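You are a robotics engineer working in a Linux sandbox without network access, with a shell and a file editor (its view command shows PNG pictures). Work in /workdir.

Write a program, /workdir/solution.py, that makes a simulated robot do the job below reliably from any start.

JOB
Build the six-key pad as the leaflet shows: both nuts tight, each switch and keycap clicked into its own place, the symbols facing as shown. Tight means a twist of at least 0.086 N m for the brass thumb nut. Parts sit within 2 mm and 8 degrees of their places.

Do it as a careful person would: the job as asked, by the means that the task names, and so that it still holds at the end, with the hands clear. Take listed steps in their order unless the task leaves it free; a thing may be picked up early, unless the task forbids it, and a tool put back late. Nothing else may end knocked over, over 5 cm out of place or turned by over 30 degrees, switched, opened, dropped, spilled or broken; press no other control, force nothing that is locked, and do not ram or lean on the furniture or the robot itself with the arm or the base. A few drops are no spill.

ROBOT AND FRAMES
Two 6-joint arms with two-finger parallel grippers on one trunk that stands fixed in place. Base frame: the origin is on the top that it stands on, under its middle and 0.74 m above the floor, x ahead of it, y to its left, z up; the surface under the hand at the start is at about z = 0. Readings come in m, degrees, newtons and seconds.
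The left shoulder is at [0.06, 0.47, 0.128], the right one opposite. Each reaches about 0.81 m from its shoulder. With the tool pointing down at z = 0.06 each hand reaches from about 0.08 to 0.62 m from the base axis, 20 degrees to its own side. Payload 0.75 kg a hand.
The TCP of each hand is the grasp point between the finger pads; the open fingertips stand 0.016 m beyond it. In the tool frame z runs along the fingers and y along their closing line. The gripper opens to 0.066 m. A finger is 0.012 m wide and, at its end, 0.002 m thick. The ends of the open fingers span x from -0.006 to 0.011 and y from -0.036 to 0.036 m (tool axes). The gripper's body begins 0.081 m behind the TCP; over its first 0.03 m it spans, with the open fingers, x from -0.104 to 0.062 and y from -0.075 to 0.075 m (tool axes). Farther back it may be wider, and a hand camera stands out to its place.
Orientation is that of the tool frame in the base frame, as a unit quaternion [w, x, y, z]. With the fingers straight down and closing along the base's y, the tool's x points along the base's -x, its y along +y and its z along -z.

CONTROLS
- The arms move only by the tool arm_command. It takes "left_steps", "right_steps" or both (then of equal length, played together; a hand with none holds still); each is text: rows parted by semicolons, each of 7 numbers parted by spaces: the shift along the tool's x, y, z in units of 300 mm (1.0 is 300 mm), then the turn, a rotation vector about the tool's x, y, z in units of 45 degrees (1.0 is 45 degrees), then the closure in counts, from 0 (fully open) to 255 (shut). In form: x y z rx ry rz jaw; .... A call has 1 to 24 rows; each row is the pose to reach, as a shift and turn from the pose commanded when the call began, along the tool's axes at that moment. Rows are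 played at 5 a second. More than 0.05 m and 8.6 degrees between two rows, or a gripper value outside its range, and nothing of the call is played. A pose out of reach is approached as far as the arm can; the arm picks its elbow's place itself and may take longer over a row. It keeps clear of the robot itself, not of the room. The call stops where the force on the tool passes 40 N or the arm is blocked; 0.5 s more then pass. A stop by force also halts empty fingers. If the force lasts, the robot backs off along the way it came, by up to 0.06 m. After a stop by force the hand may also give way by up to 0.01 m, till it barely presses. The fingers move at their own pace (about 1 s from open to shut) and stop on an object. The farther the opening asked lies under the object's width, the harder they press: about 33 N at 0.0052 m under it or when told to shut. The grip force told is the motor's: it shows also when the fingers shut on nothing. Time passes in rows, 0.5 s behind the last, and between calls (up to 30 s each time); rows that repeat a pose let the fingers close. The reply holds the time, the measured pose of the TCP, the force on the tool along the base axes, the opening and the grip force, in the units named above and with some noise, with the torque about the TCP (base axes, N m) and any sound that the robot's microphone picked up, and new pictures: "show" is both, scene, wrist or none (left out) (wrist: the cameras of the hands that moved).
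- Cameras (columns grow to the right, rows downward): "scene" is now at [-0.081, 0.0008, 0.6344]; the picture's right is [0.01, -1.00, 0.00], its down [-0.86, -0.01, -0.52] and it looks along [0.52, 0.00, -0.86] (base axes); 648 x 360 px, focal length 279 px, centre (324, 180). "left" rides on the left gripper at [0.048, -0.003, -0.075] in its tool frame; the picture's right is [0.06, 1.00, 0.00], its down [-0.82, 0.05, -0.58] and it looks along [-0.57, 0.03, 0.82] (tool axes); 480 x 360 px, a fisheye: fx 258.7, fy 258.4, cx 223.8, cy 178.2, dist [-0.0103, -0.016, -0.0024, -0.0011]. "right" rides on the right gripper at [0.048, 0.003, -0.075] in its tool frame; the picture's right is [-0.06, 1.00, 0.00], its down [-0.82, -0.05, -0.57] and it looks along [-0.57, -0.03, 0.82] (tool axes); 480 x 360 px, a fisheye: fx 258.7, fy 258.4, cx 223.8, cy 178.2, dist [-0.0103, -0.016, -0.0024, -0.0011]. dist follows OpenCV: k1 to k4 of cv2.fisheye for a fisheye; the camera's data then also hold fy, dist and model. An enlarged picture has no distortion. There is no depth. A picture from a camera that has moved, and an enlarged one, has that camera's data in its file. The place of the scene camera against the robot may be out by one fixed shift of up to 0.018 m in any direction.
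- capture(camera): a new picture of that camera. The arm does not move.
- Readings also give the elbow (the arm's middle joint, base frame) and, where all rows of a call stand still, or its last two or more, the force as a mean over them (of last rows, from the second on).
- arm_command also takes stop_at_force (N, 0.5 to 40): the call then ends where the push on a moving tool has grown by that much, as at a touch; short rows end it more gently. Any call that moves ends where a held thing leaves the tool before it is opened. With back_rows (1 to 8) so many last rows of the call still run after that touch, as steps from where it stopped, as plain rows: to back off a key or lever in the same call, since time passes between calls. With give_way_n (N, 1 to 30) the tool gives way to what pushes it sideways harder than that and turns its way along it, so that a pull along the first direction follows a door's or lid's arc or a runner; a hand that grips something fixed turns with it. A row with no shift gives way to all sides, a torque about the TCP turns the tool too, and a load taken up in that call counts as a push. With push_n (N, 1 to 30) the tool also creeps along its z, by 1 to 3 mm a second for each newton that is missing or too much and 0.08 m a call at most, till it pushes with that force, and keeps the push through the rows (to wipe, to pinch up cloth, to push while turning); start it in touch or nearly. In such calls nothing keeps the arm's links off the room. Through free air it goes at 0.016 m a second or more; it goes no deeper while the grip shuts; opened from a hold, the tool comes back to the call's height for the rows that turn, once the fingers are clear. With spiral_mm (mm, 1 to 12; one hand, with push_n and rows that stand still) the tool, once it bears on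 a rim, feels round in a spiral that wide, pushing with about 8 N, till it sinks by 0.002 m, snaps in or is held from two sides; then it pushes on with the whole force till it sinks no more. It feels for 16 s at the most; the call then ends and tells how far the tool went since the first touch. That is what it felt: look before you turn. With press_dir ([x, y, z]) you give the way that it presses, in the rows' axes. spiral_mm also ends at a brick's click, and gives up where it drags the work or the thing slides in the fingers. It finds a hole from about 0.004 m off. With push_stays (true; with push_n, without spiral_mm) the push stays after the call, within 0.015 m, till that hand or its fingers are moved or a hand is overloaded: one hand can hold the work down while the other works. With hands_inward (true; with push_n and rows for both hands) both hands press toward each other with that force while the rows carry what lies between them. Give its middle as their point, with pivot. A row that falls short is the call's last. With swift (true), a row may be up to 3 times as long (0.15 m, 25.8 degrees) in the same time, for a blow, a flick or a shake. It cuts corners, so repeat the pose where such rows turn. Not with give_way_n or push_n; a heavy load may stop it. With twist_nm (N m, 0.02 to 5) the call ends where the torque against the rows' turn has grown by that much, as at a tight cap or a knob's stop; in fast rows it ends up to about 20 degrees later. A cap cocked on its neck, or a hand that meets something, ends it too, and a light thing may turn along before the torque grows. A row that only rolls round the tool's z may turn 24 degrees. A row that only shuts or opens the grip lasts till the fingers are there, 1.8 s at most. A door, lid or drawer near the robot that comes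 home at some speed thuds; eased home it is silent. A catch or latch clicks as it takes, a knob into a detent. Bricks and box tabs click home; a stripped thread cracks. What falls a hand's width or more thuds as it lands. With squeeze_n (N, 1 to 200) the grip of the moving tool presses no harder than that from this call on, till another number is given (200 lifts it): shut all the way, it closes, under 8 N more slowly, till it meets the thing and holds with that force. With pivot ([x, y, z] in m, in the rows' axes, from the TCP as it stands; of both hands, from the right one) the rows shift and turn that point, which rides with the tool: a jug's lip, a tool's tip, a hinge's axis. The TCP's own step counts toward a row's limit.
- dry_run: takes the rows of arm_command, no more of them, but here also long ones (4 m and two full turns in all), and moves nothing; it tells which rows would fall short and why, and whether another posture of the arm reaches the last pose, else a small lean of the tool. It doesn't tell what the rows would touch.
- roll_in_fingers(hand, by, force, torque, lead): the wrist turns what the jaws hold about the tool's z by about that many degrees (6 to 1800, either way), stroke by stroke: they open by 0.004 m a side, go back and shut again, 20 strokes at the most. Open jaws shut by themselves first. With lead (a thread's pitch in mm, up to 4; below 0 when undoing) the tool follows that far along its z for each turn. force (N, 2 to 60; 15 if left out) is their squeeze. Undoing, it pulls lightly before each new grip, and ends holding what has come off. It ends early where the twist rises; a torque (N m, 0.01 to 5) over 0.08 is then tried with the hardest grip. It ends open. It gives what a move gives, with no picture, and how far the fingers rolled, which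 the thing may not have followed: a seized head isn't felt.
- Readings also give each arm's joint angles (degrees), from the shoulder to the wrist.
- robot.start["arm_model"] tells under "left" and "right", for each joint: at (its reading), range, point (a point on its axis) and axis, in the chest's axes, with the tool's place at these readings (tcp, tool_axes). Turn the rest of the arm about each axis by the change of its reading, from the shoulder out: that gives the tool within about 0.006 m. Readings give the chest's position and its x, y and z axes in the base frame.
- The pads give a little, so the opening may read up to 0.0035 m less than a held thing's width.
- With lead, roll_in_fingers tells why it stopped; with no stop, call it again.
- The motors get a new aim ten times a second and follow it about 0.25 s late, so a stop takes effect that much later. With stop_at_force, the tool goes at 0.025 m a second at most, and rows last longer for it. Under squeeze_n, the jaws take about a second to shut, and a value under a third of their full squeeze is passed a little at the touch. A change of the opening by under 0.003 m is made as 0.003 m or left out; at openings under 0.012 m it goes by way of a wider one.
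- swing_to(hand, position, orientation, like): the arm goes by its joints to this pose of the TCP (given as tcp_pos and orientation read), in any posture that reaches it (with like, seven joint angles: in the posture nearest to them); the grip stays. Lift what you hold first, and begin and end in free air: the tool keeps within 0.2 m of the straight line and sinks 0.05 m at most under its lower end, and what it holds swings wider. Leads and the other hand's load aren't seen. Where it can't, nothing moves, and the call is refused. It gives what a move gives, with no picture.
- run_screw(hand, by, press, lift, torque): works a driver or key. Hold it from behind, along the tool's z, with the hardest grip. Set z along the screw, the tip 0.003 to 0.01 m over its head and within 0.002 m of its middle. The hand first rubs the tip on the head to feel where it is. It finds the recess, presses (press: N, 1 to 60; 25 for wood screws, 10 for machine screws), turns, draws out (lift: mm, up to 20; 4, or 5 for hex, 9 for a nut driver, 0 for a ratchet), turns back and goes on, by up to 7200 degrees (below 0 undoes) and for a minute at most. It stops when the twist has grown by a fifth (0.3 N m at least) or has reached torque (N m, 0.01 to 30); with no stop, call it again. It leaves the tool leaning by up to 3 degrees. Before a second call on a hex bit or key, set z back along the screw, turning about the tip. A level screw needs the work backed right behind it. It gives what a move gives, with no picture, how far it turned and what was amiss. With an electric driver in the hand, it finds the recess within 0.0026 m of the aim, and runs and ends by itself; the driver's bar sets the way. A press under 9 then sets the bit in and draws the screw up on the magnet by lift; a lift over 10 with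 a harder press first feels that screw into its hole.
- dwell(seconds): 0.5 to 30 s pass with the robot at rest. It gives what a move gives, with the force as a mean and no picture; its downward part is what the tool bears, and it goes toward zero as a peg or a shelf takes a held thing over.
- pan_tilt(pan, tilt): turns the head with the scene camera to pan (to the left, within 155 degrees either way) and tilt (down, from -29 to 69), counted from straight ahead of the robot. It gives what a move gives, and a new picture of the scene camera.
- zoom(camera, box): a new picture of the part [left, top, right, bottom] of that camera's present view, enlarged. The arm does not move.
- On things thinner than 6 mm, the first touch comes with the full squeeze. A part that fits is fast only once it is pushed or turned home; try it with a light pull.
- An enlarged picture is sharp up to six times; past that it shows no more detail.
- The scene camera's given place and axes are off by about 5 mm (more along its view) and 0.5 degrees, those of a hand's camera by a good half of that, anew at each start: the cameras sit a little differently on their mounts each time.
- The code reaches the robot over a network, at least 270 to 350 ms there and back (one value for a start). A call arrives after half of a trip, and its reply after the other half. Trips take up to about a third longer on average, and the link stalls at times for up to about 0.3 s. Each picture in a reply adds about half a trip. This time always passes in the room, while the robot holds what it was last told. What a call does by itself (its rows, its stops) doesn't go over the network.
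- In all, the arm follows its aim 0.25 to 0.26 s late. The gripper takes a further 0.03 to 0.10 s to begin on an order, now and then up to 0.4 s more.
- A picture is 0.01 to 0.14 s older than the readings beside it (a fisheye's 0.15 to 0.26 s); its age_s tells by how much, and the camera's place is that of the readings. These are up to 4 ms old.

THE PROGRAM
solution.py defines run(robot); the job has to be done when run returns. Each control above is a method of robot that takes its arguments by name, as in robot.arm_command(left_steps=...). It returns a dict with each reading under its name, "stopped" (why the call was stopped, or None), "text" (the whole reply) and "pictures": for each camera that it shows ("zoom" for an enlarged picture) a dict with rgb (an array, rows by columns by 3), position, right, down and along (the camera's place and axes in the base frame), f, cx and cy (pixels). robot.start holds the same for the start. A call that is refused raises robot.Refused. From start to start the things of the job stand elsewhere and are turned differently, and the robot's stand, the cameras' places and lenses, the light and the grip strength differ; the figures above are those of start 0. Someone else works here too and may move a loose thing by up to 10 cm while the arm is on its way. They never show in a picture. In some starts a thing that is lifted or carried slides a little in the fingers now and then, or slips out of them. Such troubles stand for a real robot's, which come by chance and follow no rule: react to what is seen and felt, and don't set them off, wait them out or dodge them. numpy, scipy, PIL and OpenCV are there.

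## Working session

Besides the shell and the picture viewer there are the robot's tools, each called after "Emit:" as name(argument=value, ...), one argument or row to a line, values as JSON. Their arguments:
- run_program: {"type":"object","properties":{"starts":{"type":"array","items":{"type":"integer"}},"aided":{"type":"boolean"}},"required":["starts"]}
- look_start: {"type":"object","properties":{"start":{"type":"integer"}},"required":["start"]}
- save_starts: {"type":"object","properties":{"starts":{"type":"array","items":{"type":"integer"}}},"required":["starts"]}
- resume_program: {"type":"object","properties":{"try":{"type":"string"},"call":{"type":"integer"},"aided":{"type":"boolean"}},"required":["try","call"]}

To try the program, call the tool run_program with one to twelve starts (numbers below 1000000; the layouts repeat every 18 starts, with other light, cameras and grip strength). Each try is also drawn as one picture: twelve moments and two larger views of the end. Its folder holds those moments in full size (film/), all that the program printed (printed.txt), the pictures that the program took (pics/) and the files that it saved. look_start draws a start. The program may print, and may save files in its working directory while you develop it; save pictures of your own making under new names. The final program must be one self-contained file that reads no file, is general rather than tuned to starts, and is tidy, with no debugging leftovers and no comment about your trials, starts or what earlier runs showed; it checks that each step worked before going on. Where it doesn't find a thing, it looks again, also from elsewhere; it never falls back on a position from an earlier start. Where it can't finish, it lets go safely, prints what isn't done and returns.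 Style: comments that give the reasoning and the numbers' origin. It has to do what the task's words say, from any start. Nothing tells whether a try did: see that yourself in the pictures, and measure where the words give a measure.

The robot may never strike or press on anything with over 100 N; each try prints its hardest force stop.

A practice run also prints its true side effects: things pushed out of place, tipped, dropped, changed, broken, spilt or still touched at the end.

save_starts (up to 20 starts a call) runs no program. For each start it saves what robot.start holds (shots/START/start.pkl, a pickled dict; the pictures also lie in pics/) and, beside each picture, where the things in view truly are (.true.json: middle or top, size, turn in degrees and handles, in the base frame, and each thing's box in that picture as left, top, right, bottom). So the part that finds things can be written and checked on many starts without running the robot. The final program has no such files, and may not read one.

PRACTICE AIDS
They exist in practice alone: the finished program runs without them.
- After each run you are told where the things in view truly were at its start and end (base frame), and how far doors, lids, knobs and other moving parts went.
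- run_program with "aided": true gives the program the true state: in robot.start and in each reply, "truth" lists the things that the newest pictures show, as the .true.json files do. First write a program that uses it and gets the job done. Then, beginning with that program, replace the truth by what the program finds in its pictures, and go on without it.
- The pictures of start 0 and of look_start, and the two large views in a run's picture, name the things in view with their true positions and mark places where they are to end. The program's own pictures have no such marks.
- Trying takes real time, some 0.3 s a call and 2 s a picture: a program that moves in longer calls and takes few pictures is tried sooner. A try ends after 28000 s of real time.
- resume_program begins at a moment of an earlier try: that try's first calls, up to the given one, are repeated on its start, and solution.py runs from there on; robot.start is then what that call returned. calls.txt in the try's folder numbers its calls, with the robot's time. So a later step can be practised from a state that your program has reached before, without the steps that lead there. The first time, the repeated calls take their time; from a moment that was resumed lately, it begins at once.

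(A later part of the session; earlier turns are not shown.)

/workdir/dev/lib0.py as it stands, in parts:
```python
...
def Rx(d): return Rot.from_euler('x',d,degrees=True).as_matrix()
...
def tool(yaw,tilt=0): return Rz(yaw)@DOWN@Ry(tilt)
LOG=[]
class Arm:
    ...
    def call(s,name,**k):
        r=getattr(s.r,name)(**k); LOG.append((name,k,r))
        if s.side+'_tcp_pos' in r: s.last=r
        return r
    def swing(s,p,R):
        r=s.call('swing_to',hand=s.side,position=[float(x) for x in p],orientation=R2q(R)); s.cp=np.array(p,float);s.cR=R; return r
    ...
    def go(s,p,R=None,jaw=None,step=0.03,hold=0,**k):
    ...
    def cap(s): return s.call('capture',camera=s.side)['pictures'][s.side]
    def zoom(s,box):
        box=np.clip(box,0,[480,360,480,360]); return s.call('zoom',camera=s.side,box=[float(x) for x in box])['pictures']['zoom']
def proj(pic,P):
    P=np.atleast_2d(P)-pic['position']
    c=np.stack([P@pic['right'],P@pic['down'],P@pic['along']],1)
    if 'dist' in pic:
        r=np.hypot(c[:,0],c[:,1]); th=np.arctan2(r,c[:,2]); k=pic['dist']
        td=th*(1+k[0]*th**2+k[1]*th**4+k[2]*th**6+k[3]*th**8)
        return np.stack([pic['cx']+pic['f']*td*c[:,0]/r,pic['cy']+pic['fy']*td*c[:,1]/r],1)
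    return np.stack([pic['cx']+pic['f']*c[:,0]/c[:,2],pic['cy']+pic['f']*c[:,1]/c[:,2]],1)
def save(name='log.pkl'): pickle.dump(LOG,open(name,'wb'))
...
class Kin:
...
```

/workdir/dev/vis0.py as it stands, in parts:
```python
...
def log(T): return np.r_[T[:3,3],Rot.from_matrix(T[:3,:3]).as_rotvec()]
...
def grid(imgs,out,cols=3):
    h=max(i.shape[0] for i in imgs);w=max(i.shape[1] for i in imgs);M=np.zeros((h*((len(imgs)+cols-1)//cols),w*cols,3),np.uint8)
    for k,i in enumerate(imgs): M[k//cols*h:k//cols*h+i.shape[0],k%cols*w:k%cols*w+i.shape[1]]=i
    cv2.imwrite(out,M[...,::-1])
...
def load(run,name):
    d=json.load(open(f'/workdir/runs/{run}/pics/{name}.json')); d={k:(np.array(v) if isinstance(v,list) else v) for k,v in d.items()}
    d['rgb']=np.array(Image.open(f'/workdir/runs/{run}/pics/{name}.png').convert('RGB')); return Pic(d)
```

```bash
cd /workdir; cat shots/0/pics/000_scene.true.json | python3 -c "
import json,sys
d=json.load(sys.stdin)
print(type(d))
for t in (d if isinstance(d,list) else d.items()): print(t)
"; python3 - <<'E'
import pickle
s=pickle.load(open('/workdir/shots/0/start.pkl','rb'))
print(s.keys()); print(s['arm_model']); print(s['text'])
E
```

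```text
<class 'dict'>
('time_s', 0.0)
('things', [{'name': 'keypad base', 'centre': [0.255, 0.117, 0.016], 'size': [0.19, 0.084, 0.031], 'yaw': -2.0, 'tilt': 0, 'foot_top_z': [0.0, 0.031], 'box': [258, 166, 299, 235]}, {'name': 'keypad circuit board', 'centre': [0.367, 0.305, 0.016], 'size': [0.17, 0.05, 0.005], 'yaw': -90.0, 'tilt': 0, 'foot_top_z': [0.014, 0.019], 'box': [181, 152, 246, 168]}, {'name': 'switch plate', 'centre': [0.341, -0.168, 0.017], 'size': [0.17, 0.032, 0.005], 'yaw': -98.0, 'tilt': 0, 'foot_top_z': [0.014, 0.019], 'box': [356, 160, 422, 178]}, {'name': 'brass thumb nut', 'centre': [0.205, -0.152, 0.006], 'size': [0.018, 0.018, 0.012], 'yaw': -167.0, 'tilt': 0, 'foot_top_z': [0.0, 0.012], 'box': [384, 213, 392, 221]}, {'name': 'brass thumb nut', 'centre': [0.115, 0.179, 0.006], 'size': [0.018, 0.018, 0.012], 'yaw': -179.0, 'tilt': 0, 'foot_top_z': [0.0, 0.012], 'box': [243, 248, 252, 257]}, {'name': 'red key switch', 'centre': [0.386, 0.179, 0.008], 'size': [0.016, 0.016, 0.019], 'yaw': -36.0, 'tilt': 101, 'foot_top_z': [-0.002, 0.017], 'box': [258, 153, 265, 160]}, {'name': 'yellow key switch', 'centre': [0.187, 0.365, 0.008], 'size': [0.016, 0.016, 0.019], 'yaw': -5.0, 'tilt': 101, 'foot_top_z': [-0.002, 0.017], 'box': [170, 220, 179, 227]}, {'name': 'blue key switch', 'centre': [0.472, 0.347, 0.008], 'size': [0.016, 0.016, 0.019], 'yaw': -100.0, 'tilt': 101, 'foot_top_z': [-0.002, 0.017], 'box': [205, 129, 212, 136]}, {'name': 'brown key switch', 'centre': [0.275, -0.035, 0.008], 'size': [0.016, 0.016, 0.019], 'yaw': 92.0, 'tilt': 101, 'foot_top_z': [-0.002, 0.017], 'box': [336, 188, 343, 196]}, {'name': 'green key switch', 'centre': [0.24, 0.401, 0.008], 'size': [0.016, 0.016, 0.019], 'yaw': -135.0, 'tilt': 101, 'foot_top_z': [-0.002, 0.017], 'box':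 [162, 199, 171, 207]}, {'name': 'purple key switch', 'centre': [-0.005, 0.238, 0.008], 'size': [0.016, 0.016, 0.019], 'yaw': 104.0, 'tilt': 101, 'foot_top_z': [-0.002, 0.017], 'box': [205, 306, 215, 315]}, {'name': 'white keycap', 'centre': [0.186, -0.079, 0.006], 'size': [0.018, 0.018, 0.011], 'yaw': 136.0, 'tilt': 0, 'foot_top_z': [0.0, 0.011], 'box': [353, 220, 363, 230]}, {'name': 'teal keycap', 'centre': [0.405, 0.011, 0.006], 'size': [0.018, 0.018, 0.011], 'yaw': -164.0, 'tilt': 0, 'foot_top_z': [0.0, 0.011], 'box': [318, 148, 326, 156]}, {'name': 'grey keycap', 'centre': [0.414, -0.266, 0.006], 'size': [0.018, 0.018, 0.011], 'yaw': 2.0, 'tilt': 0, 'foot_top_z': [0.0, 0.011], 'box': [415, 146, 424, 153]}, {'name': 'orange keycap', 'centre': [0.419, 0.049, 0.006], 'size': [0.018, 0.018, 0.011], 'yaw': -13.0, 'tilt': 0, 'foot_top_z': [0.0, 0.011], 'box': [305, 144, 312, 152]}, {'name': 'black keycap', 'centre': [0.402, -0.055, 0.006], 'size': [0.018, 0.018, 0.011], 'yaw': -96.0, 'tilt': 0, 'foot_top_z': [0.0, 0.011], 'box': [342, 149, 349, 157]}])
dict_keys(['stopped', 'text', 'time', 'left_tcp_pos', 'left_orientation', 'left_wrist_force', 'left_wrist_torque', 'left_finger_gap', 'left_gripper_force', 'left_joint angles', 'left_elbow', 'right_tcp_pos', 'right_orientation', 'right_wrist_force', 'right_wrist_torque', 'right_finger_gap', 'right_gripper_force', 'right_joint angles', 'right_elbow', 'chest position', 'chest axes', 'head pan, tilt', 'pictures', 'arm_model'])
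{'left': {'at': [10.36, 1.4, 0.0, 82.89, -0.06, 96.54, 10.24], 'range': [[-175.0, 175.0], [-104.0, 70.0], [0.0, 0.0], [2.0, 178.0], [-175.0, 175.0], [-105.0, 126.0], [-175.0, 175.0]], 'point': [[0.06, 0.47, -0.048], [0.06, 0.47, 0.0], [0.06, 0.47, 0.0], [0.1258, 0.458, 0.2985], [0.3216, 0.4222, 0.3184], [0.4194, 0.4043, 0.3283], [0.418, 0.4047, 0.2236]], 'axis': [[0.0, 0.0, -1.0], [0.1798, 0.9837, 0.0], [0.0, 0.0, 0.0], [0.1798, 0.9837, 0.0], [-0.9788, 0.1789, -0.0993], [0.1797, 0.9837, 0.001], [0.0142, -0.0036, 0.9999]], 'slides': [False, False, False, False, False, False, False], 'tcp': [0.4167, 0.405, 0.1286], 'tool_axes': [[-0.9999, 0.0012, 0.0134], [0.0012, 1.0, 0.0036], [-0.0134, 0.0036, -0.9999]]}, 'right': {'at': [64.13, 42.41, 0.0, 27.55, 0.04, 111.09, 63.89], 'range': [[-175.0, 175.0], [-104.0, 70.0], [0.0, 0.0], [2.0, 178.0], [-175.0, 175.0], [-105.0, 126.0], [-175.0, 175.0]], 'point': [[0.06, -0.47, -0.048], [0.06, -0.47, 0.0], [0.06, -0.47, 0.0], [0.1675, -0.2484, 0.1814], [0.2495, -0.0794, 0.25], [0.2905, 0.0052, 0.2842], [0.2896, 0.0035, 0.1795]], 'axis': [[0.0, 0.0, 1.0], [-0.8998, 0.4364, 0.0], [0.0, 0.0, 0.0], [-0.8998, 0.4364, 0.0], [0.4099, 0.8452, 0.3428], [-0.8999, 0.4362, 0.0007], [-0.0085, -0.016, -0.9998]], 'slides': [False, False, False, False, False, False, False], 'tcp': [0.2888, 0.002, 0.0845], 'tool_axes': [[-1.0, -0.0035, 0.0077], [-0.0036, 0.9999, -0.0159], [-0.0077, -0.016, -0.9998]]}}
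time: 0.0
left_tcp_pos: [0.4167, 0.405, 0.2566]
left_orientation: [-0.007, 0.001, 1.0, 0.002]
left_wrist_force: [-0.1, -0.6, 0.6]
left_wrist_torque: [0.02, 0.0, -0.02]
left_finger_gap: 0.0661
left_gripper_force: 0.1
left_joint angles: [10.4, 1.4, 0.0, 82.9, -0.1, 96.5, 10.2]
left_elbow: [0.1259, 0.4581, 0.4259]
right_tcp_pos: [0.2889, 0.0019, 0.2124]
right_orientation: [-0.003, -0.002, 1.0, -0.008]
right_wrist_force: [0.3, 0.9, -0.2]
right_wrist_torque: [-0.01, 0.02, -0.02]
right_finger_gap: 0.0661
right_gripper_force: 0.1
right_joint angles: [64.1, 42.4, 0.0, 27.5, 0.0, 111.1, 63.9]
right_elbow: [0.1671, -0.248, 0.3089]
chest position: [0.0001, -0.0001, 0.1281]
chest axes: [[1.0, 0.0, 0.0], [0.0, 1.0, 0.0], [0.0, 0.0, 1.0]]
head pan, tilt: [0.5, 58.9]
```

View /workdir/start0/pics/000_scene.png

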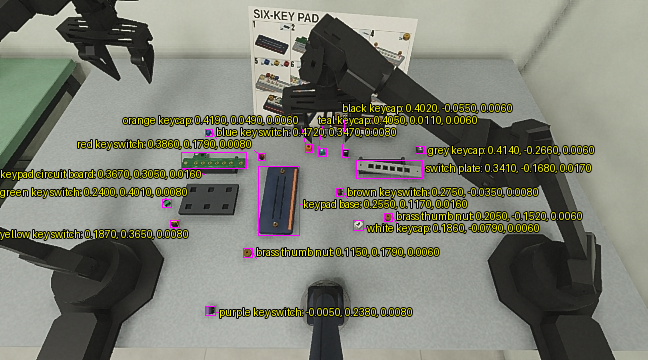

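```bash
cd /workdir; python3 - <<'E'
import pickle,json,numpy as np,glob
for n in range(35):
    t=json.load(open(f'shots/{n}/pics/000_scene.true.json'))['things']
    s=pickle.load(open(f'shots/{n}/start.pkl','rb'))
    d={x['name']:x for x in t}
    b=d.get('keypad base')
    if not b: print(n,'none');continue
    c=np.array(b['centre'][:2]);a=np.radians(b['yaw']);u=np.array([np.cos(a),np.sin(a)])
    L=np.array([.06,.47]);R=np.array([.06,-.47])
    f=lambda S:[round(float(np.linalg.norm(c+k*u-S)),2) for k in(-.075,0,.075)]
    p=d.get('keypad circuit board');q=d.get('switch plate')
    g=lambda p,S:(p['centre'],p['yaw'],p['tilt'],round(float(np.linalg.norm(np.array(p['centre'][:2])-S)),2)) if p else None
    print(n,c,b['yaw'],'L',f(L),'R',f(R),g(p,L),g(q,R))
E
cat runs/010_start0/calls.txt | head -5; ls runs/010_start0
```

```text
0 [0.255 0.117] -2.0 L [0.37, 0.4, 0.45] R [0.6, 0.62, 0.64] ([0.367, 0.305, 0.016], -90.0, 0, 0.35) ([0.341, -0.168, 0.017], -98.0, 0, 0.41)
1 [0.311 0.003] -94.0 L [0.47, 0.53, 0.59] R [0.6, 0.54, 0.47] ([0.383, 0.235, 0.016], -97.0, 0, 0.4) ([0.358, -0.255, 0.017], -90.0, 0, 0.37)
2 [0.247 0.011] 89.0 L [0.57, 0.5, 0.43] R [0.45, 0.52, 0.59] ([0.37, 0.26, 0.015], -87.0, 7, 0.37) ([0.286, -0.201, 0.003], -70.0, 0, 0.35)
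3 [ 0.258 -0.043] -87.0 L [0.48, 0.55, 0.62] R [0.54, 0.47, 0.41] ([0.428, 0.202, 0.004], -74.0, 3, 0.46) ([0.366, -0.273, 0.017], -99.0, 0, 0.36)
4 [ 0.145 -0.07 ] -84.0 L [0.47, 0.55, 0.62] R [0.48, 0.41, 0.34] ([0.367, 0.205, 0.016], -90.0, 0, 0.41) ([0.295, -0.283, 0.003], -91.0, 0, 0.3)
5 [ 0.193 -0.103] 78.0 L [0.66, 0.59, 0.52] R [0.32, 0.39, 0.46] ([0.305, 0.072, 0.014], -88.0, 8, 0.47) ([0.27, -0.358, 0.01], -95.0, 29, 0.24)
6 [0.312 0.134] 14.0 L [0.4, 0.42, 0.45] R [0.61, 0.65, 0.7] ([0.36, 0.318, 0.016], -90.0, 0, 0.34) ([0.315, -0.192, 0.003], -87.0, 0, 0.38)
7 [ 0.203 -0.013] 47.0 L [0.55, 0.5, 0.47] R [0.41, 0.48, 0.55] ([0.349, 0.221, 0.016], -85.0, 0, 0.38) ([0.305, -0.286, 0.003], -73.0, 0, 0.31)
8 [0.19 0.08] 20.0 L [0.42, 0.41, 0.42] R [0.53, 0.57, 0.61] ([0.358, 0.193, 0.016], -92.0, 0, 0.41) ([0.316, -0.209, 0.003], -90.0, 0, 0.37)
9 [0.273 0.075] -90.0 L [0.38, 0.45, 0.52] R [0.66, 0.59, 0.52] ([0.332, 0.358, 0.016], -84.0, 34, 0.29) ([0.378, -0.169, 0.017], -90.0, 0, 0.44)
10 [0.308 0.095] -90.0 L [0.39, 0.45, 0.51] R [0.69, 0.62, 0.55] ([0.367, 0.305, 0.016], -90.0, 0, 0.35) ([0.402, -0.097, 0.003], -85.0, 0, 0.51)
11 [0.295 0.007] -113.0 L [0.47, 0.52, 0.57] R [0.61, 0.53, 0.46] ([0.352, 0.29, 0.014], -97.0, 6, 0.34) ([0.428, -0.2, 0.003], -102.0, 0, 0.46)
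12 [0.177 0.006] -175.0 L [0.5, 0.48, 0.47] R [0.52, 0.49, 0.47] ([0.366, 0.277, 0.016], -76.0, 0, 0.36) ([0.36, -0.222, 0.017], -89.0, 0, 0.39)
13 [0.183 0.006] -120.0 L [0.43, 0.48, 0.54] R [0.56, 0.49, 0.42] ([0.335, 0.252, 0.016], -91.0, 0, 0.35) ([0.308, -0.205, 0.017], -90.0, 0, 0.36)
14 [ 0.28  -0.069] 4.0 L [0.56, 0.58, 0.61] R [0.42, 0.46, 0.5] ([0.362, 0.144, 0.016], -95.0, 0, 0.44) ([0.39, -0.278, 0.013], -102.0, 7, 0.38)
15 [0.265 0.011] -88.0 L [0.43, 0.5, 0.57] R [0.59, 0.52, 0.46] ([0.36, 0.226, 0.016], -91.0, 0, 0.39) ([0.348, -0.218, 0.017], -89.0, 0, 0.38)
16 [ 0.298 -0.034] -93.0 L [0.49, 0.56, 0.62] R [0.57, 0.5, 0.43] ([0.368, 0.225, 0.016], -85.0, 0, 0.39) ([0.308, -0.288, 0.003], -84.0, 0, 0.31)
17 [ 0.294 -0.076] -83.0 L [0.52, 0.59, 0.67] R [0.52, 0.46, 0.4] ([0.367, 0.155, 0.016], -90.0, 0, 0.44) ([0.376, -0.325, 0.017], -96.0, 0, 0.35)
18 [0.255 0.117] -2.0 L [0.37, 0.4, 0.45] R [0.6, 0.62, 0.64] ([0.367, 0.305, 0.016], -90.0, 0, 0.35) ([0.341, -0.168, 0.017], -98.0, 0, 0.41)
19 [0.311 0.003] -94.0 L [0.47, 0.53, 0.59] R [0.6, 0.54, 0.47] ([0.383, 0.235, 0.016], -97.0, 0, 0.4) ([0.358, -0.255, 0.017], -90.0, 0, 0.37)
20 [0.247 0.011] 89.0 L [0.57, 0.5, 0.43] R [0.45, 0.52, 0.59] ([0.37, 0.26, 0.015], -87.0, 7, 0.37) ([0.286, -0.201, 0.003], -70.0, 0, 0.35)
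21 [ 0.258 -0.043] -87.0 L [0.48, 0.55, 0.62] R [0.54, 0.47, 0.41] ([0.428, 0.202, 0.004], -74.0, 3, 0.46) ([0.366, -0.273, 0.017], -99.0, 0, 0.36)
22 [ 0.145 -0.07 ] -84.0 L [0.47, 0.55, 0.62] R [0.48, 0.41, 0.34] ([0.367, 0.205, 0.016], -90.0, 0, 0.41) ([0.295, -0.283, 0.003], -91.0, 0, 0.3)
23 [ 0.193 -0.103] 78.0 L [0.66, 0.59, 0.52] R [0.32, 0.39, 0.46] ([0.305, 0.072, 0.014], -88.0, 8, 0.47) ([0.27, -0.358, 0.01], -95.0, 29, 0.24)
24 [0.312 0.134] 14.0 L [0.4, 0.42, 0.45] R [0.61, 0.65, 0.7] ([0.36, 0.318, 0.016], -90.0, 0, 0.34) ([0.315, -0.192, 0.003], -87.0, 0, 0.38)
25 [ 0.203 -0.013] 47.0 L [0.55, 0.5, 0.47] R [0.41, 0.48, 0.55] ([0.349, 0.221, 0.016], -85.0, 0, 0.38) ([0.305, -0.286, 0.003], -73.0, 0, 0.31)
26 [0.19 0.08] 20.0 L [0.42, 0.41, 0.42] R [0.53, 0.57, 0.61] ([0.358, 0.193, 0.016], -92.0, 0, 0.41) ([0.316, -0.209, 0.003], -90.0, 0, 0.37)
27 [0.273 0.075] -90.0 L [0.38, 0.45, 0.52] R [0.66, 0.59, 0.52] ([0.332, 0.358, 0.016], -84.0, 34, 0.29) ([0.378, -0.169, 0.017], -90.0, 0, 0.44)
28 [0.308 0.095] -90.0 L [0.39, 0.45, 0.51] R [0.69, 0.62, 0.55] ([0.367, 0.305, 0.016], -90.0, 0, 0.35) ([0.402, -0.097, 0.003], -85.0, 0, 0.51)
29 [0.295 0.007] -113.0 L [0.47, 0.52, 0.57] R [0.61, 0.53, 0.46] ([0.352, 0.29, 0.014], -97.0, 6, 0.34) ([0.428, -0.2, 0.003], -102.0, 0, 0.46)
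30 [0.177 0.006] -175.0 L [0.5, 0.48, 0.47] R [0.52, 0.49, 0.47] ([0.366, 0.277, 0.016], -76.0, 0, 0.36) ([0.36, -0.222, 0.017], -89.0, 0, 0.39)
31 [0.183 0.006] -120.0 L [0.43, 0.48, 0.54] R [0.56, 0.49, 0.42] ([0.335, 0.252, 0.016], -91.0, 0, 0.35) ([0.308, -0.205, 0.017], -90.0, 0, 0.36)
32 [ 0.28  -0.069] 4.0 L [0.56, 0.58, 0.61] R [0.42, 0.46, 0.5] ([0.362, 0.144, 0.016], -95.0, 0, 0.44) ([0.39, -0.278, 0.013], -102.0, 7, 0.38)
33 [0.265 0.011] -88.0 L [0.43, 0.5, 0.57] R [0.59, 0.52, 0.46] ([0.36, 0.226, 0.016], -91.0, 0, 0.39) ([0.348, -0.218, 0.017], -89.0, 0, 0.38)
34 [ 0.298 -0.034] -93.0 L [0.49, 0.56, 0.62] R [0.57, 0.5, 0.43] ([0.368, 0.225, 0.016], -85.0, 0, 0.39) ([0.308, -0.288, 0.003], -84.0, 0, 0.31)
1 1.4 s swing_to
2 3.5 s swing_to
3 7.9 s arm_command
4 8.9 s arm_command
5 9.9 s arm_command
calls.txt
film
film.png
log.pkl
pics
printed.txt
solution.py
```

```bash
cd /workdir; cat > solution.py <<'E'
import sys; sys.path.insert(0,'/workdir/dev')
from lib0 import *
import lib0
def run(robot):
    A={s:Arm(robot,s) for s in('left','right')}
    LOG.append(('start',{},robot.start))
    park={'left':np.array([0.3,0.47,0.25]),'right':np.array([0.3,-0.47,0.25])}
    for s,a in A.items(): a.swing(park[s],tool(0))
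    a=A['left']
    r=a.call('capture',camera='scene'); pic=r['pictures']['scene']
    truth={t['name']:t for t in r['truth']} if isinstance(r.get('truth'),list) else {t['name']:t for t in r['truth']['things']}
    uv=proj(pic,[[-.06,.47,0],[-.06,-.47,0],[.52,.47,0],[.52,-.47,0]])
    lo=np.clip(uv.min(0),0,[648,360]);hi=np.clip(uv.max(0),0,[648,360])
    w=np.array([176,176*360/648]); n=np.ceil((hi-lo-16)/(w-16)).astype(int)
    for y in np.linspace(lo[1],hi[1]-w[1],n[1]):
        for x in np.linspace(lo[0],hi[0]-w[0],n[0]):
            a.call('zoom',camera='scene',box=[float(x),float(y),float(x+w[0]),float(y+w[1])])
    c=proj(pic,[.53,0,.1])[0]
    x=float(np.clip(c[0]-130,0,648-260));y=float(np.clip(c[1]-72,0,360-145))
    a.call('zoom',camera='scene',box=[x,y,x+260,y+144])
    base=np.array(truth['keypad base']['centre'])
    rng=np.random.default_rng(1)
    for s,a in A.items():
        sg=1 if s=='left' else -1
        sh=np.array([.06,.47*sg]); K=Kin(robot.start,s)
        for jaw in (0,128,220):
            a.go(a.cp,jaw=jaw,hold=2)
            p=a.cap(); a.zoom([104,100,344,340])
        a.go(a.cp,jaw=0)
        k=0
        for _ in range(400):
            p=np.array([rng.uniform(.14,.38),sg*rng.uniform(-.1,.4),rng.uniform(.12,.2)])
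            if np.linalg.norm(p[:2]-sh)>.53 or np.linalg.norm(p[:2]-sh)<.25 or np.linalg.norm(p[:2])<.2: continue
            if np.linalg.norm(p[:2]-base[:2])>(.15 if k%2 else .3): continue
            R=tool(rng.uniform(-180,180),rng.uniform(-20,20))@Rx(rng.uniform(-15,15))
            cam=p+R@[.048,0,-.075]; v=base-cam; v/=np.linalg.norm(v)
            if (R.T@v)@[-.57,0,.82]<np.cos(np.radians(22)): continue
            try: a.swing(p,R)
            except robot.Refused as e: print('refused',e); continue
            a.call('dwell',seconds=0.5)
            pic=a.cap()
            y=np.radians(truth['keypad base']['yaw']);u=np.array([np.cos(y),np.sin(y),0]);w=np.array([-u[1],u[0],0])
            uv=proj(pic,[base+i*.1*u+j*.045*w for i in(-1,1) for j in(-1,1)])
            c=(uv.max(0)+uv.min(0))/2;h=min(175,(uv.max(0)-uv.min(0)).max()/2+20);c=np.clip(c,h,[480-h,360-h])
            a.zoom([*(c-h),*(c+h)])
            k+=1
            if k==14: break
        a.swing(park[s],tool(0))
    # side views of the gripper
    A['left'].swing([.3,.08,.16],tool(0)); 
    a=A['left']
    for yaw in (0,90):
        a.swing([.3,.08,.16],tool(yaw))
        c=proj(pic0:=a.call('capture',camera='scene')['pictures']['scene'],[.3,.08,.23])[0]
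        x=float(np.clip(c[0]-130,0,648-260));y=float(np.clip(c[1]-72,0,360-145))
        a.call('zoom',camera='scene',box=[x,y,x+260,y+144])
    save()
E
```

```text
(no output)
```

Emit:
run_program(
  starts=[100,101,102,103,104,105,106,107,108],
  aided=true,
)

```text
start 100: the program ran to its end; ended at 165 s after 143 calls; force stops 0; side effects: none; picture: runs/011_start100/film.png
truly, at the start (base frame, m): keypad base middle [0.308, 0.095, 0.016], turned -90.0 degrees; keypad circuit board middle [0.367, 0.305, 0.016], turned -90.0 degrees; switch plate middle [0.402, -0.097, 0.003], turned -85.0 degrees; brass thumb nut middle [0.384, 0.106, 0.006], turned 49.0 degrees; brass thumb nut middle [0.419, 0.19, 0.006], turned -56.0 degrees; red key switch middle [0.119, 0.34, 0.008], turned 75.0 degrees; yellow key switch middle [0.305, 0.261, 0.008], turned -94.0 degrees; blue key switch middle [0.224, 0.023, 0.008], turned -158.0 degrees; brown key switch middle [0.101, 0.073, 0.008], turned 113.0 degrees; green key switch middle [0.039, 0.155, 0.008], turned -86.0 degrees; purple key switch middle [0.179, 0.414, 0.008], turned 82.0 degrees; white keycap middle [0.322, -0.048, 0.006], turned 170.0 degrees; teal keycap middle [0.269, -0.132, 0.006], turned 174.0 degrees; grey keycap middle [0.361, -0.284, 0.006], turned -32.0 degrees; orange keycap middle [0.042, -0.145, 0.006], turned 21.0 degrees; black keycap middle [0.178, -0.117, 0.006], turned -114.0 degrees
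truly, at the end (base frame, m): keypad base middle [0.308, 0.095, 0.016], turned -90.0 degrees; keypad circuit board middle [0.367, 0.305, 0.016], turned -90.0 degrees; switch plate middle [0.402, -0.097, 0.003], turned -85.0 degrees; brass thumb nut middle [0.384, 0.106, 0.006], turned 49.0 degrees; brass thumb nut middle [0.419, 0.19, 0.006], turned -56.0 degrees; red key switch middle [0.119, 0.34, 0.008], turned 75.0 degrees; yellow key switch middle [0.305, 0.261, 0.008], turned -94.0 degrees; blue key switch middle [0.224, 0.023, 0.008], turned -158.0 degrees; brown key switch middle [0.101, 0.073, 0.008], turned 113.0 degrees; green key switch middle [0.039, 0.155, 0.008], turned -86.0 degrees; purple key switch middle [0.179, 0.414, 0.008], turned 82.0 degrees; white keycap middle [0.322, -0.048, 0.006], turned 170.0 degrees; teal keycap middle [0.269, -0.132, 0.006], turned 174.0 degrees; grey keycap middle [0.361, -0.284, 0.006], turned -32.0 degrees; orange keycap middle [0.042, -0.145, 0.006], turned 21.0 degrees; black keycap middle [0.178, -0.117, 0.006], turned -114.0 degrees
refused it found no way there; nothing moved

start 101: the program ran to its end; ended at 176 s after 158 calls; force stops 0; side effects: none; picture: runs/011_start101/film.png
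truly, at the start (base frame, m): keypad base middle [0.295, 0.007, 0.016], turned -113.0 degrees; keypad circuit board middle [0.352, 0.29, 0.014], turned -97.0 degrees; switch plate middle [0.428, -0.2, 0.003], turned -102.0 degrees; brass thumb nut middle [0.428, -0.03, 0.006], turned 93.0 degrees; brass thumb nut middle [0.141, 0.179, 0.006], turned 35.0 degrees; red key switch middle [0.185, 0.335, 0.008], turned -174.0 degrees; yellow key switch middle [0.337, 0.166, 0.008], turned 180.0 degrees; blue key switch middle [0.124, 0.267, 0.008], turned -176.0 degrees; brown key switch middle [0.025, 0.252, 0.008], turned 135.0 degrees; green key switch middle [0.416, 0.119, 0.008], turned -100.0 degrees; purple key switch middle [0.154, 0.102, 0.008], turned -33.0 degrees; white keycap middle [0.184, -0.268, 0.006], turned 67.0 degrees; teal keycap middle [0.248, -0.272, 0.006], turned 32.0 degrees; grey keycap middle [0.165, -0.21, 0.006], turned -41.0 degrees; orange keycap middle [0.182, 0.026, 0.006], turned -13.0 degrees; black keycap middle [0.182, -0.123, 0.006], turned 119.0 degrees
truly, at the end (base frame, m): keypad base middle [0.295, 0.007, 0.016], turned -113.0 degrees; keypad circuit board middle [0.352, 0.29, 0.014], turned -97.0 degrees; switch plate middle [0.428, -0.2, 0.003], turned -102.0 degrees; brass thumb nut middle [0.428, -0.03, 0.006], turned 93.0 degrees; brass thumb nut middle [0.141, 0.179, 0.006], turned 35.0 degrees; red key switch middle [0.185, 0.335, 0.008], turned -174.0 degrees; yellow key switch middle [0.337, 0.166, 0.008], turned 180.0 degrees; blue key switch middle [0.124, 0.267, 0.008], turned -176.0 degrees; brown key switch middle [0.025, 0.252, 0.008], turned 135.0 degrees; green key switch middle [0.416, 0.119, 0.008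], turned -100.0 degrees; purple key switch middle [0.154, 0.102, 0.008], turned -33.0 degrees; white keycap middle [0.184, -0.268, 0.006], turned 67.0 degrees; teal keycap middle [0.248, -0.272, 0.006], turned 32.0 degrees; grey keycap middle [0.165, -0.21, 0.006], turned -41.0 degrees; orange keycap middle [0.182, 0.026, 0.006], turned -13.0 degrees; black keycap middle [0.182, -0.123, 0.006], turned 119.0 degrees
refused it found no way there; nothing moved

start 102: the program ran to its end; ended at 161 s after 157 calls; force stops 0; side effects: none; picture: runs/011_start102/film.png
truly, at the start (base frame, m): keypad base middle [0.177, 0.006, 0.016], turned -175.0 degrees; keypad circuit board middle [0.366, 0.277, 0.016], turned -76.0 degrees; switch plate middle [0.36, -0.222, 0.017], turned -89.0 degrees; brass thumb nut middle [0.307, -0.022, 0.006], turned 119.0 degrees; brass thumb nut middle [0.147, 0.151, 0.006], turned 54.0 degrees; red key switch middle [0.133, 0.364, 0.008], turned -118.0 degrees; yellow key switch middle [0.119, 0.311, 0.008], turned 156.0 degrees; blue key switch middle [0.389, 0.091, 0.008], turned 24.0 degrees; brown key switch middle [0.23, 0.136, 0.008], turned 80.0 degrees; green key switch middle [0.152, 0.114, 0.008], turned 96.0 degrees; purple key switch middle [0.348, 0.13, 0.008], turned -68.0 degrees; white keycap middle [0.368, -0.085, 0.006], turned 38.0 degrees; teal keycap middle [0.201, -0.217, 0.006], turned -85.0 degrees; grey keycap middle [0.427, -0.066, 0.006], turned 117.0 degrees; orange keycap middle [0.144, -0.212, 0.006], turned -60.0 degrees; black keycap middle [0.162, -0.15, 0.006], turned -17.0 degrees
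truly, at the end (base frame, m): keypad base middle [0.177, 0.006, 0.016], turned -175.0 degrees; keypad circuit board middle [0.366, 0.277, 0.016], turned -76.0 degrees; switch plate middle [0.36, -0.222, 0.017], turned -89.0 degrees; brass thumb nut middle [0.307, -0.022, 0.006], turned 119.0 degrees; brass thumb nut middle [0.147, 0.151, 0.006], turned 54.0 degrees; red key switch middle [0.133, 0.364, 0.008], turned -118.0 degrees; yellow key switch middle [0.119, 0.311, 0.008], turned 156.0 degrees; blue key switch middle [0.389, 0.091, 0.008], turned 24.0 degrees; brown key switch middle [0.23, 0.136, 0.008], turned 80.0 degrees; green key switch middle [0.152, 0.114, 0.008], turned 96.0 degrees; purple key switch middle [0.348, 0.13, 0.008], turned -68.0 degrees; white keycap middle [0.368, -0.085, 0.006], turned 38.0 degrees; teal keycap middle [0.201, -0.217, 0.006], turned -85.0 degrees; grey keycap middle [0.427, -0.066, 0.006], turned 117.0 degrees; orange keycap middle [0.144, -0.212, 0.006], turned -60.0 degrees; black keycap middle [0.162, -0.15, 0.006], turned -17.0 degrees

start 103: the program ran to its end; ended at 165 s after 154 calls; force stops 0; side effects: none; picture: runs/011_start103/film.png
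truly, at the start (base frame, m): keypad base middle [0.183, 0.006, 0.016], turned -120.0 degrees; keypad circuit board middle [0.335, 0.252, 0.016], turned -91.0 degrees; switch plate middle [0.308, -0.205, 0.017], turned -90.0 degrees; brass thumb nut middle [0.392, 0.152, 0.006], turned -130.0 degrees; brass thumb nut middle [0.048, 0.184, 0.006], turned -178.0 degrees; red key switch middle [0.379, 0.019, 0.008], turned -49.0 degrees; yellow key switch middle [0.303, 0.392, 0.008], turned 6.0 degrees; blue key switch middle [0.231, -0.126, 0.008], turned 50.0 degrees; brown key switch middle [0.361, 0.096, 0.008], turned 150.0 degrees; green key switch middle [0.264, 0.15, 0.008], turned -101.0 degrees; purple key switch middle [0.024, 0.221, 0.008], turned 154.0 degrees; white keycap middle [0.416, -0.191, 0.006], turned 74.0 degrees; teal keycap middle [0.196, -0.294, 0.006], turned 46.0 degrees; grey keycap middle [0.068, 0.094, 0.006], turned -164.0 degrees; orange keycap middle [0.141, -0.162, 0.006], turned -54.0 degrees; black keycap middle [0.324, -0.035, 0.006], turned 67.0 degrees
truly, at the end (base frame, m): keypad base middle [0.183, 0.006, 0.016], turned -120.0 degrees; keypad circuit board middle [0.335, 0.252, 0.016], turned -91.0 degrees; switch plate middle [0.308, -0.205, 0.017], turned -90.0 degrees; brass thumb nut middle [0.392, 0.152, 0.006], turned -130.0 degrees; brass thumb nut middle [0.048, 0.184, 0.006], turned -178.0 degrees; red key switch middle [0.379, 0.019, 0.008], turned -49.0 degrees; yellow key switch middle [0.303, 0.392, 0.008], turned 6.0 degrees; blue key switch middle [0.231, -0.126, 0.008], turned 50.0 degrees; brown key switch middle [0.361, 0.096, 0.008], turned 150.0 degrees; green key switch middle [0.264, 0.15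, 0.008], turned -101.0 degrees; purple key switch middle [0.024, 0.221, 0.008], turned 154.0 degrees; white keycap middle [0.416, -0.191, 0.006], turned 74.0 degrees; teal keycap middle [0.196, -0.294, 0.006], turned 46.0 degrees; grey keycap middle [0.068, 0.094, 0.006], turned -164.0 degrees; orange keycap middle [0.141, -0.162, 0.006], turned -54.0 degrees; black keycap middle [0.324, -0.035, 0.006], turned 67.0 degrees

start 104: the program ran to its end; ended at 161 s after 154 calls; force stops 0; side effects: none; picture: runs/011_start104/film.png
truly, at the start (base frame, m): keypad base middle [0.28, -0.069, 0.016], turned 4.0 degrees; keypad circuit board middle [0.362, 0.144, 0.016], turned -95.0 degrees; switch plate middle [0.39, -0.278, 0.013], turned -102.0 degrees; brass thumb nut middle [0.41, -0.086, 0.006], turned 136.0 degrees; brass thumb nut middle [0.199, -0.162, 0.006], turned 96.0 degrees; red key switch middle [0.113, 0.166, 0.008], turned -47.0 degrees; yellow key switch middle [0.199, 0.271, 0.008], turned 149.0 degrees; blue key switch middle [0.11, 0.079, 0.008], turned -88.0 degrees; brown key switch middle [0.11, 0.016, 0.008], turned -169.0 degrees; green key switch middle [0.465, 0.297, 0.008], turned -88.0 degrees; purple key switch middle [0.251, 0.088, 0.008], turned -7.0 degrees; white keycap middle [0.119, -0.242, 0.006], turned 161.0 degrees; teal keycap middle [0.166, 0.006, 0.006], turned 81.0 degrees; grey keycap middle [0.422, 0.063, 0.006], turned -16.0 degrees; orange keycap middle [0.277, -0.383, 0.006], turned 79.0 degrees; black keycap middle [0.269, -0.306, 0.006], turned -56.0 degrees
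truly, at the end (base frame, m): keypad base middle [0.28, -0.069, 0.016], turned 4.0 degrees; keypad circuit board middle [0.362, 0.144, 0.016], turned -95.0 degrees; switch plate middle [0.39, -0.278, 0.013], turned -102.0 degrees; brass thumb nut middle [0.41, -0.086, 0.006], turned 136.0 degrees; brass thumb nut middle [0.199, -0.162, 0.006], turned 96.0 degrees; red key switch middle [0.113, 0.166, 0.008], turned -47.0 degrees; yellow key switch middle [0.199, 0.271, 0.008], turned 149.0 degrees; blue key switch middle [0.11, 0.079, 0.008], turned -88.0 degrees; brown key switch middle [0.11, 0.016, 0.008], turned -169.0 degrees; green key switch middle [0.465, 0.297, 0.008], turned -88.0 degrees; purple key switch middle [0.251, 0.088, 0.008], turned -7.0 degrees; white keycap middle [0.119, -0.242, 0.006], turned 161.0 degrees; teal keycap middle [0.166, 0.006, 0.006], turned 81.0 degrees; grey keycap middle [0.422, 0.063, 0.006], turned -16.0 degrees; orange keycap middle [0.277, -0.383, 0.006], turned 79.0 degrees; black keycap middle [0.269, -0.306, 0.006], turned -56.0 degrees

start 105: the program ran to its end; ended at 171 s after 157 calls; force stops 0; side effects: none; picture: runs/011_start105/film.png
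truly, at the start (base frame, m): keypad base middle [0.265, 0.011, 0.016], turned -88.0 degrees; keypad circuit board middle [0.36, 0.226, 0.016], turned -91.0 degrees; switch plate middle [0.348, -0.218, 0.017], turned -89.0 degrees; brass thumb nut middle [0.435, -0.025, 0.006], turned 0.0 degrees; brass thumb nut middle [0.355, -0.023, 0.006], turned 155.0 degrees; red key switch middle [0.169, 0.346, 0.008], turned -101.0 degrees; yellow key switch middle [0.19, 0.146, 0.008], turned -99.0 degrees; blue key switch middle [0.341, 0.387, 0.008], turned 75.0 degrees; brown key switch middle [0.179, -0.024, 0.008], turned 49.0 degrees; green key switch middle [0.371, 0.08, 0.008], turned 54.0 degrees; purple key switch middle [0.416, 0.201, 0.008], turned -38.0 degrees; white keycap middle [0.225, -0.154, 0.006], turned 2.0 degrees; teal keycap middle [0.17, -0.273, 0.006], turned -116.0 degrees; grey keycap middle [0.207, -0.227, 0.006], turned -130.0 degrees; orange keycap middle [0.388, -0.095, 0.006], turned -50.0 degrees; black keycap middle [0.132, 0.075, 0.006], turned 134.0 degrees
truly, at the end (base frame, m): keypad base middle [0.265, 0.011, 0.016], turned -88.0 degrees; keypad circuit board middle [0.36, 0.226, 0.016], turned -91.0 degrees; switch plate middle [0.348, -0.218, 0.017], turned -89.0 degrees; brass thumb nut middle [0.435, -0.025, 0.006], turned 0.0 degrees; brass thumb nut middle [0.355, -0.023, 0.006], turned 155.0 degrees; red key switch middle [0.169, 0.346, 0.008], turned -101.0 degrees; yellow key switch middle [0.19, 0.146, 0.008], turned -99.0 degrees; blue key switch middle [0.341, 0.387, 0.008], turned 75.0 degrees; brown key switch middle [0.179, -0.024, 0.008], turned 49.0 degrees; green key switch middle [0.371, 0.08, 0.008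], turned 54.0 degrees; purple key switch middle [0.416, 0.201, 0.008], turned -38.0 degrees; white keycap middle [0.225, -0.154, 0.006], turned 2.0 degrees; teal keycap middle [0.17, -0.273, 0.006], turned -116.0 degrees; grey keycap middle [0.207, -0.227, 0.006], turned -130.0 degrees; orange keycap middle [0.388, -0.095, 0.006], turned -50.0 degrees; black keycap middle [0.132, 0.075, 0.006], turned 134.0 degrees

start 106: the program ran to its end; ended at 171 s after 154 calls; force stops 0; side effects: none; picture: runs/011_start106/film.png
truly, at the start (base frame, m): keypad base middle [0.298, -0.034, 0.016], turned -93.0 degrees; keypad circuit board middle [0.368, 0.225, 0.016], turned -85.0 degrees; switch plate middle [0.308, -0.288, 0.003], turned -84.0 degrees; brass thumb nut middle [0.398, -0.104, 0.006], turned -26.0 degrees; brass thumb nut middle [0.167, 0.054, 0.006], turned 82.0 degrees; red key switch middle [0.104, -0.06, 0.008], turned -46.0 degrees; yellow key switch middle [0.38, 0.021, 0.008], turned -125.0 degrees; blue key switch middle [0.125, 0.257, 0.008], turned 45.0 degrees; brown key switch middle [0.417, 0.097, 0.008], turned -48.0 degrees; green key switch middle [0.452, 0.153, 0.008], turned -54.0 degrees; purple key switch middle [0.376, -0.063, 0.008], turned -149.0 degrees; white keycap middle [0.197, -0.267, 0.006], turned -106.0 degrees; teal keycap middle [0.223, -0.053, 0.006], turned -124.0 degrees; grey keycap middle [0.24, -0.211, 0.006], turned -27.0 degrees; orange keycap middle [0.428, -0.009, 0.006], turned -72.0 degrees; black keycap middle [0.435, -0.113, 0.006], turned 88.0 degrees
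truly, at the end (base frame, m): keypad base middle [0.298, -0.034, 0.016], turned -93.0 degrees; keypad circuit board middle [0.368, 0.225, 0.016], turned -85.0 degrees; switch plate middle [0.308, -0.288, 0.003], turned -84.0 degrees; brass thumb nut middle [0.398, -0.104, 0.006], turned -26.0 degrees; brass thumb nut middle [0.167, 0.054, 0.006], turned 82.0 degrees; red key switch middle [0.104, -0.06, 0.008], turned -46.0 degrees; yellow key switch middle [0.38, 0.021, 0.008], turned -125.0 degrees; blue key switch middle [0.125, 0.257, 0.008], turned 45.0 degrees; brown key switch middle [0.417, 0.097, 0.008], turned -48.0 degrees; green key switch middle [0.452, 0.153, 0.008], turned -54.0 degrees; purple key switch middle [0.376, -0.063, 0.008], turned -149.0 degrees; white keycap middle [0.197, -0.267, 0.006], turned -106.0 degrees; teal keycap middle [0.223, -0.053, 0.006], turned -124.0 degrees; grey keycap middle [0.24, -0.211, 0.006], turned -27.0 degrees; orange keycap middle [0.428, -0.009, 0.006], turned -72.0 degrees; black keycap middle [0.435, -0.113, 0.006], turned 88.0 degrees

start 107: the program ran to its end; ended at 165 s after 153 calls; force stops 0; side effects: none; picture: runs/011_start107/film.png
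truly, at the start (base frame, m): keypad base middle [0.294, -0.076, 0.016], turned -83.0 degrees; keypad circuit board middle [0.367, 0.155, 0.016], turned -90.0 degrees; switch plate middle [0.376, -0.325, 0.017], turned -96.0 degrees; brass thumb nut middle [0.209, -0.096, 0.006], turned 59.0 degrees; brass thumb nut middle [0.152, -0.271, 0.006], turned 170.0 degrees; red key switch middle [0.438, -0.03, 0.008], turned -152.0 degrees; yellow key switch middle [0.426, 0.242, 0.008], turned -19.0 degrees; blue key switch middle [0.457, 0.17, 0.008], turned 165.0 degrees; brown key switch middle [0.421, 0.068, 0.008], turned 169.0 degrees; green key switch middle [0.308, 0.063, 0.008], turned 35.0 degrees; purple key switch middle [0.416, -0.08, 0.008], turned -10.0 degrees; white keycap middle [0.194, -0.139, 0.006], turned 54.0 degrees; teal keycap middle [0.17, -0.202, 0.006], turned -18.0 degrees; grey keycap middle [0.214, -0.219, 0.006], turned -28.0 degrees; orange keycap middle [0.381, -0.001, 0.006], turned 67.0 degrees; black keycap middle [0.447, -0.339, 0.006], turned -39.0 degrees
truly, at the end (base frame, m): keypad base middle [0.294, -0.076, 0.016], turned -83.0 degrees; keypad circuit board middle [0.367, 0.155, 0.016], turned -90.0 degrees; switch plate middle [0.376, -0.325, 0.017], turned -96.0 degrees; brass thumb nut middle [0.209, -0.096, 0.006], turned 59.0 degrees; brass thumb nut middle [0.152, -0.271, 0.006], turned 170.0 degrees; red key switch middle [0.438, -0.03, 0.008], turned -152.0 degrees; yellow key switch middle [0.426, 0.242, 0.008], turned -19.0 degrees; blue key switch middle [0.457, 0.17, 0.008], turned 165.0 degrees; brown key switch middle [0.421, 0.068, 0.008], turned 169.0 degrees; green key switch middle [0.308, 0.063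, 0.008], turned 35.0 degrees; purple key switch middle [0.416, -0.08, 0.008], turned -10.0 degrees; white keycap middle [0.194, -0.139, 0.006], turned 54.0 degrees; teal keycap middle [0.17, -0.202, 0.006], turned -18.0 degrees; grey keycap middle [0.214, -0.219, 0.006], turned -28.0 degrees; orange keycap middle [0.381, -0.001, 0.006], turned 67.0 degrees; black keycap middle [0.447, -0.339, 0.006], turned -39.0 degrees

start 108: the program ran to its end; ended at 148 s after 133 calls; force stops 0; side effects: none; picture: runs/011_start108/film.png
truly, at the start (base frame, m): keypad base middle [0.255, 0.117, 0.016], turned -2.0 degrees; keypad circuit board middle [0.367, 0.305, 0.016], turned -90.0 degrees; switch plate middle [0.341, -0.168, 0.017], turned -98.0 degrees; brass thumb nut middle [0.205, -0.152, 0.006], turned -167.0 degrees; brass thumb nut middle [0.115, 0.179, 0.006], turned -179.0 degrees; red key switch middle [0.386, 0.179, 0.008], turned -36.0 degrees; yellow key switch middle [0.187, 0.365, 0.008], turned -5.0 degrees; blue key switch middle [0.472, 0.347, 0.008], turned -100.0 degrees; brown key switch middle [0.275, -0.035, 0.008], turned 92.0 degrees; green key switch middle [0.24, 0.401, 0.008], turned -135.0 degrees; purple key switch middle [-0.005, 0.238, 0.008], turned 104.0 degrees; white keycap middle [0.186, -0.079, 0.006], turned 136.0 degrees; teal keycap middle [0.405, 0.011, 0.006], turned -164.0 degrees; grey keycap middle [0.414, -0.266, 0.006], turned 2.0 degrees; orange keycap middle [0.419, 0.049, 0.006], turned -13.0 degrees; black keycap middle [0.402, -0.055, 0.006], turned -96.0 degrees
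truly, at the end (base frame, m): keypad base middle [0.255, 0.117, 0.016], turned -2.0 degrees; keypad circuit board middle [0.367, 0.305, 0.016], turned -90.0 degrees; switch plate middle [0.341, -0.168, 0.017], turned -98.0 degrees; brass thumb nut middle [0.205, -0.152, 0.006], turned -167.0 degrees; brass thumb nut middle [0.115, 0.179, 0.006], turned -179.0 degrees; red key switch middle [0.386, 0.179, 0.008], turned -36.0 degrees; yellow key switch middle [0.187, 0.365, 0.008], turned -5.0 degrees; blue key switch middle [0.472, 0.347, 0.008], turned -100.0 degrees; brown key switch middle [0.275, -0.035, 0.008], turned 92.0 degrees; green key switch middle [0.24, 0.401, 0.008], turned -135.0 degrees; purple key switch middle [-0.005, 0.238, 0.008], turned 104.0 degrees; white keycap middle [0.186, -0.079, 0.006], turned 136.0 degrees; teal keycap middle [0.405, 0.011, 0.006], turned -164.0 degrees; grey keycap middle [0.414, -0.266, 0.006], turned 2.0 degrees; orange keycap middle [0.419, 0.049, 0.006], turned -13.0 degrees; black keycap middle [0.402, -0.055, 0.006], turned -96.0 degrees
```

```bash
cd /workdir; python3 - <<'E'
import pickle,sys,cv2,numpy as np
sys.path.insert(0,'dev')
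from vis0 import grid
ims=[];side=[]
for n in range(100,109):
    L=pickle.load(open(f'runs/011_start{n}/log.pkl','rb'))
    z=[r['pictures']['zoom']['rgb'] for nm,k,r in L if nm=='zoom' and k['camera']=='scene']
    print(n,len(z)); ims.append(z[-3][:,100:560]); 
    if n==100: side=z[-2:]
grid(ims,'pics/leaf.png',3); grid(side,'pics/side.png',2)
E
```

```text
100 12
101 15
102 15
103 12
104 12
105 15
106 12
107 15
108 15
```

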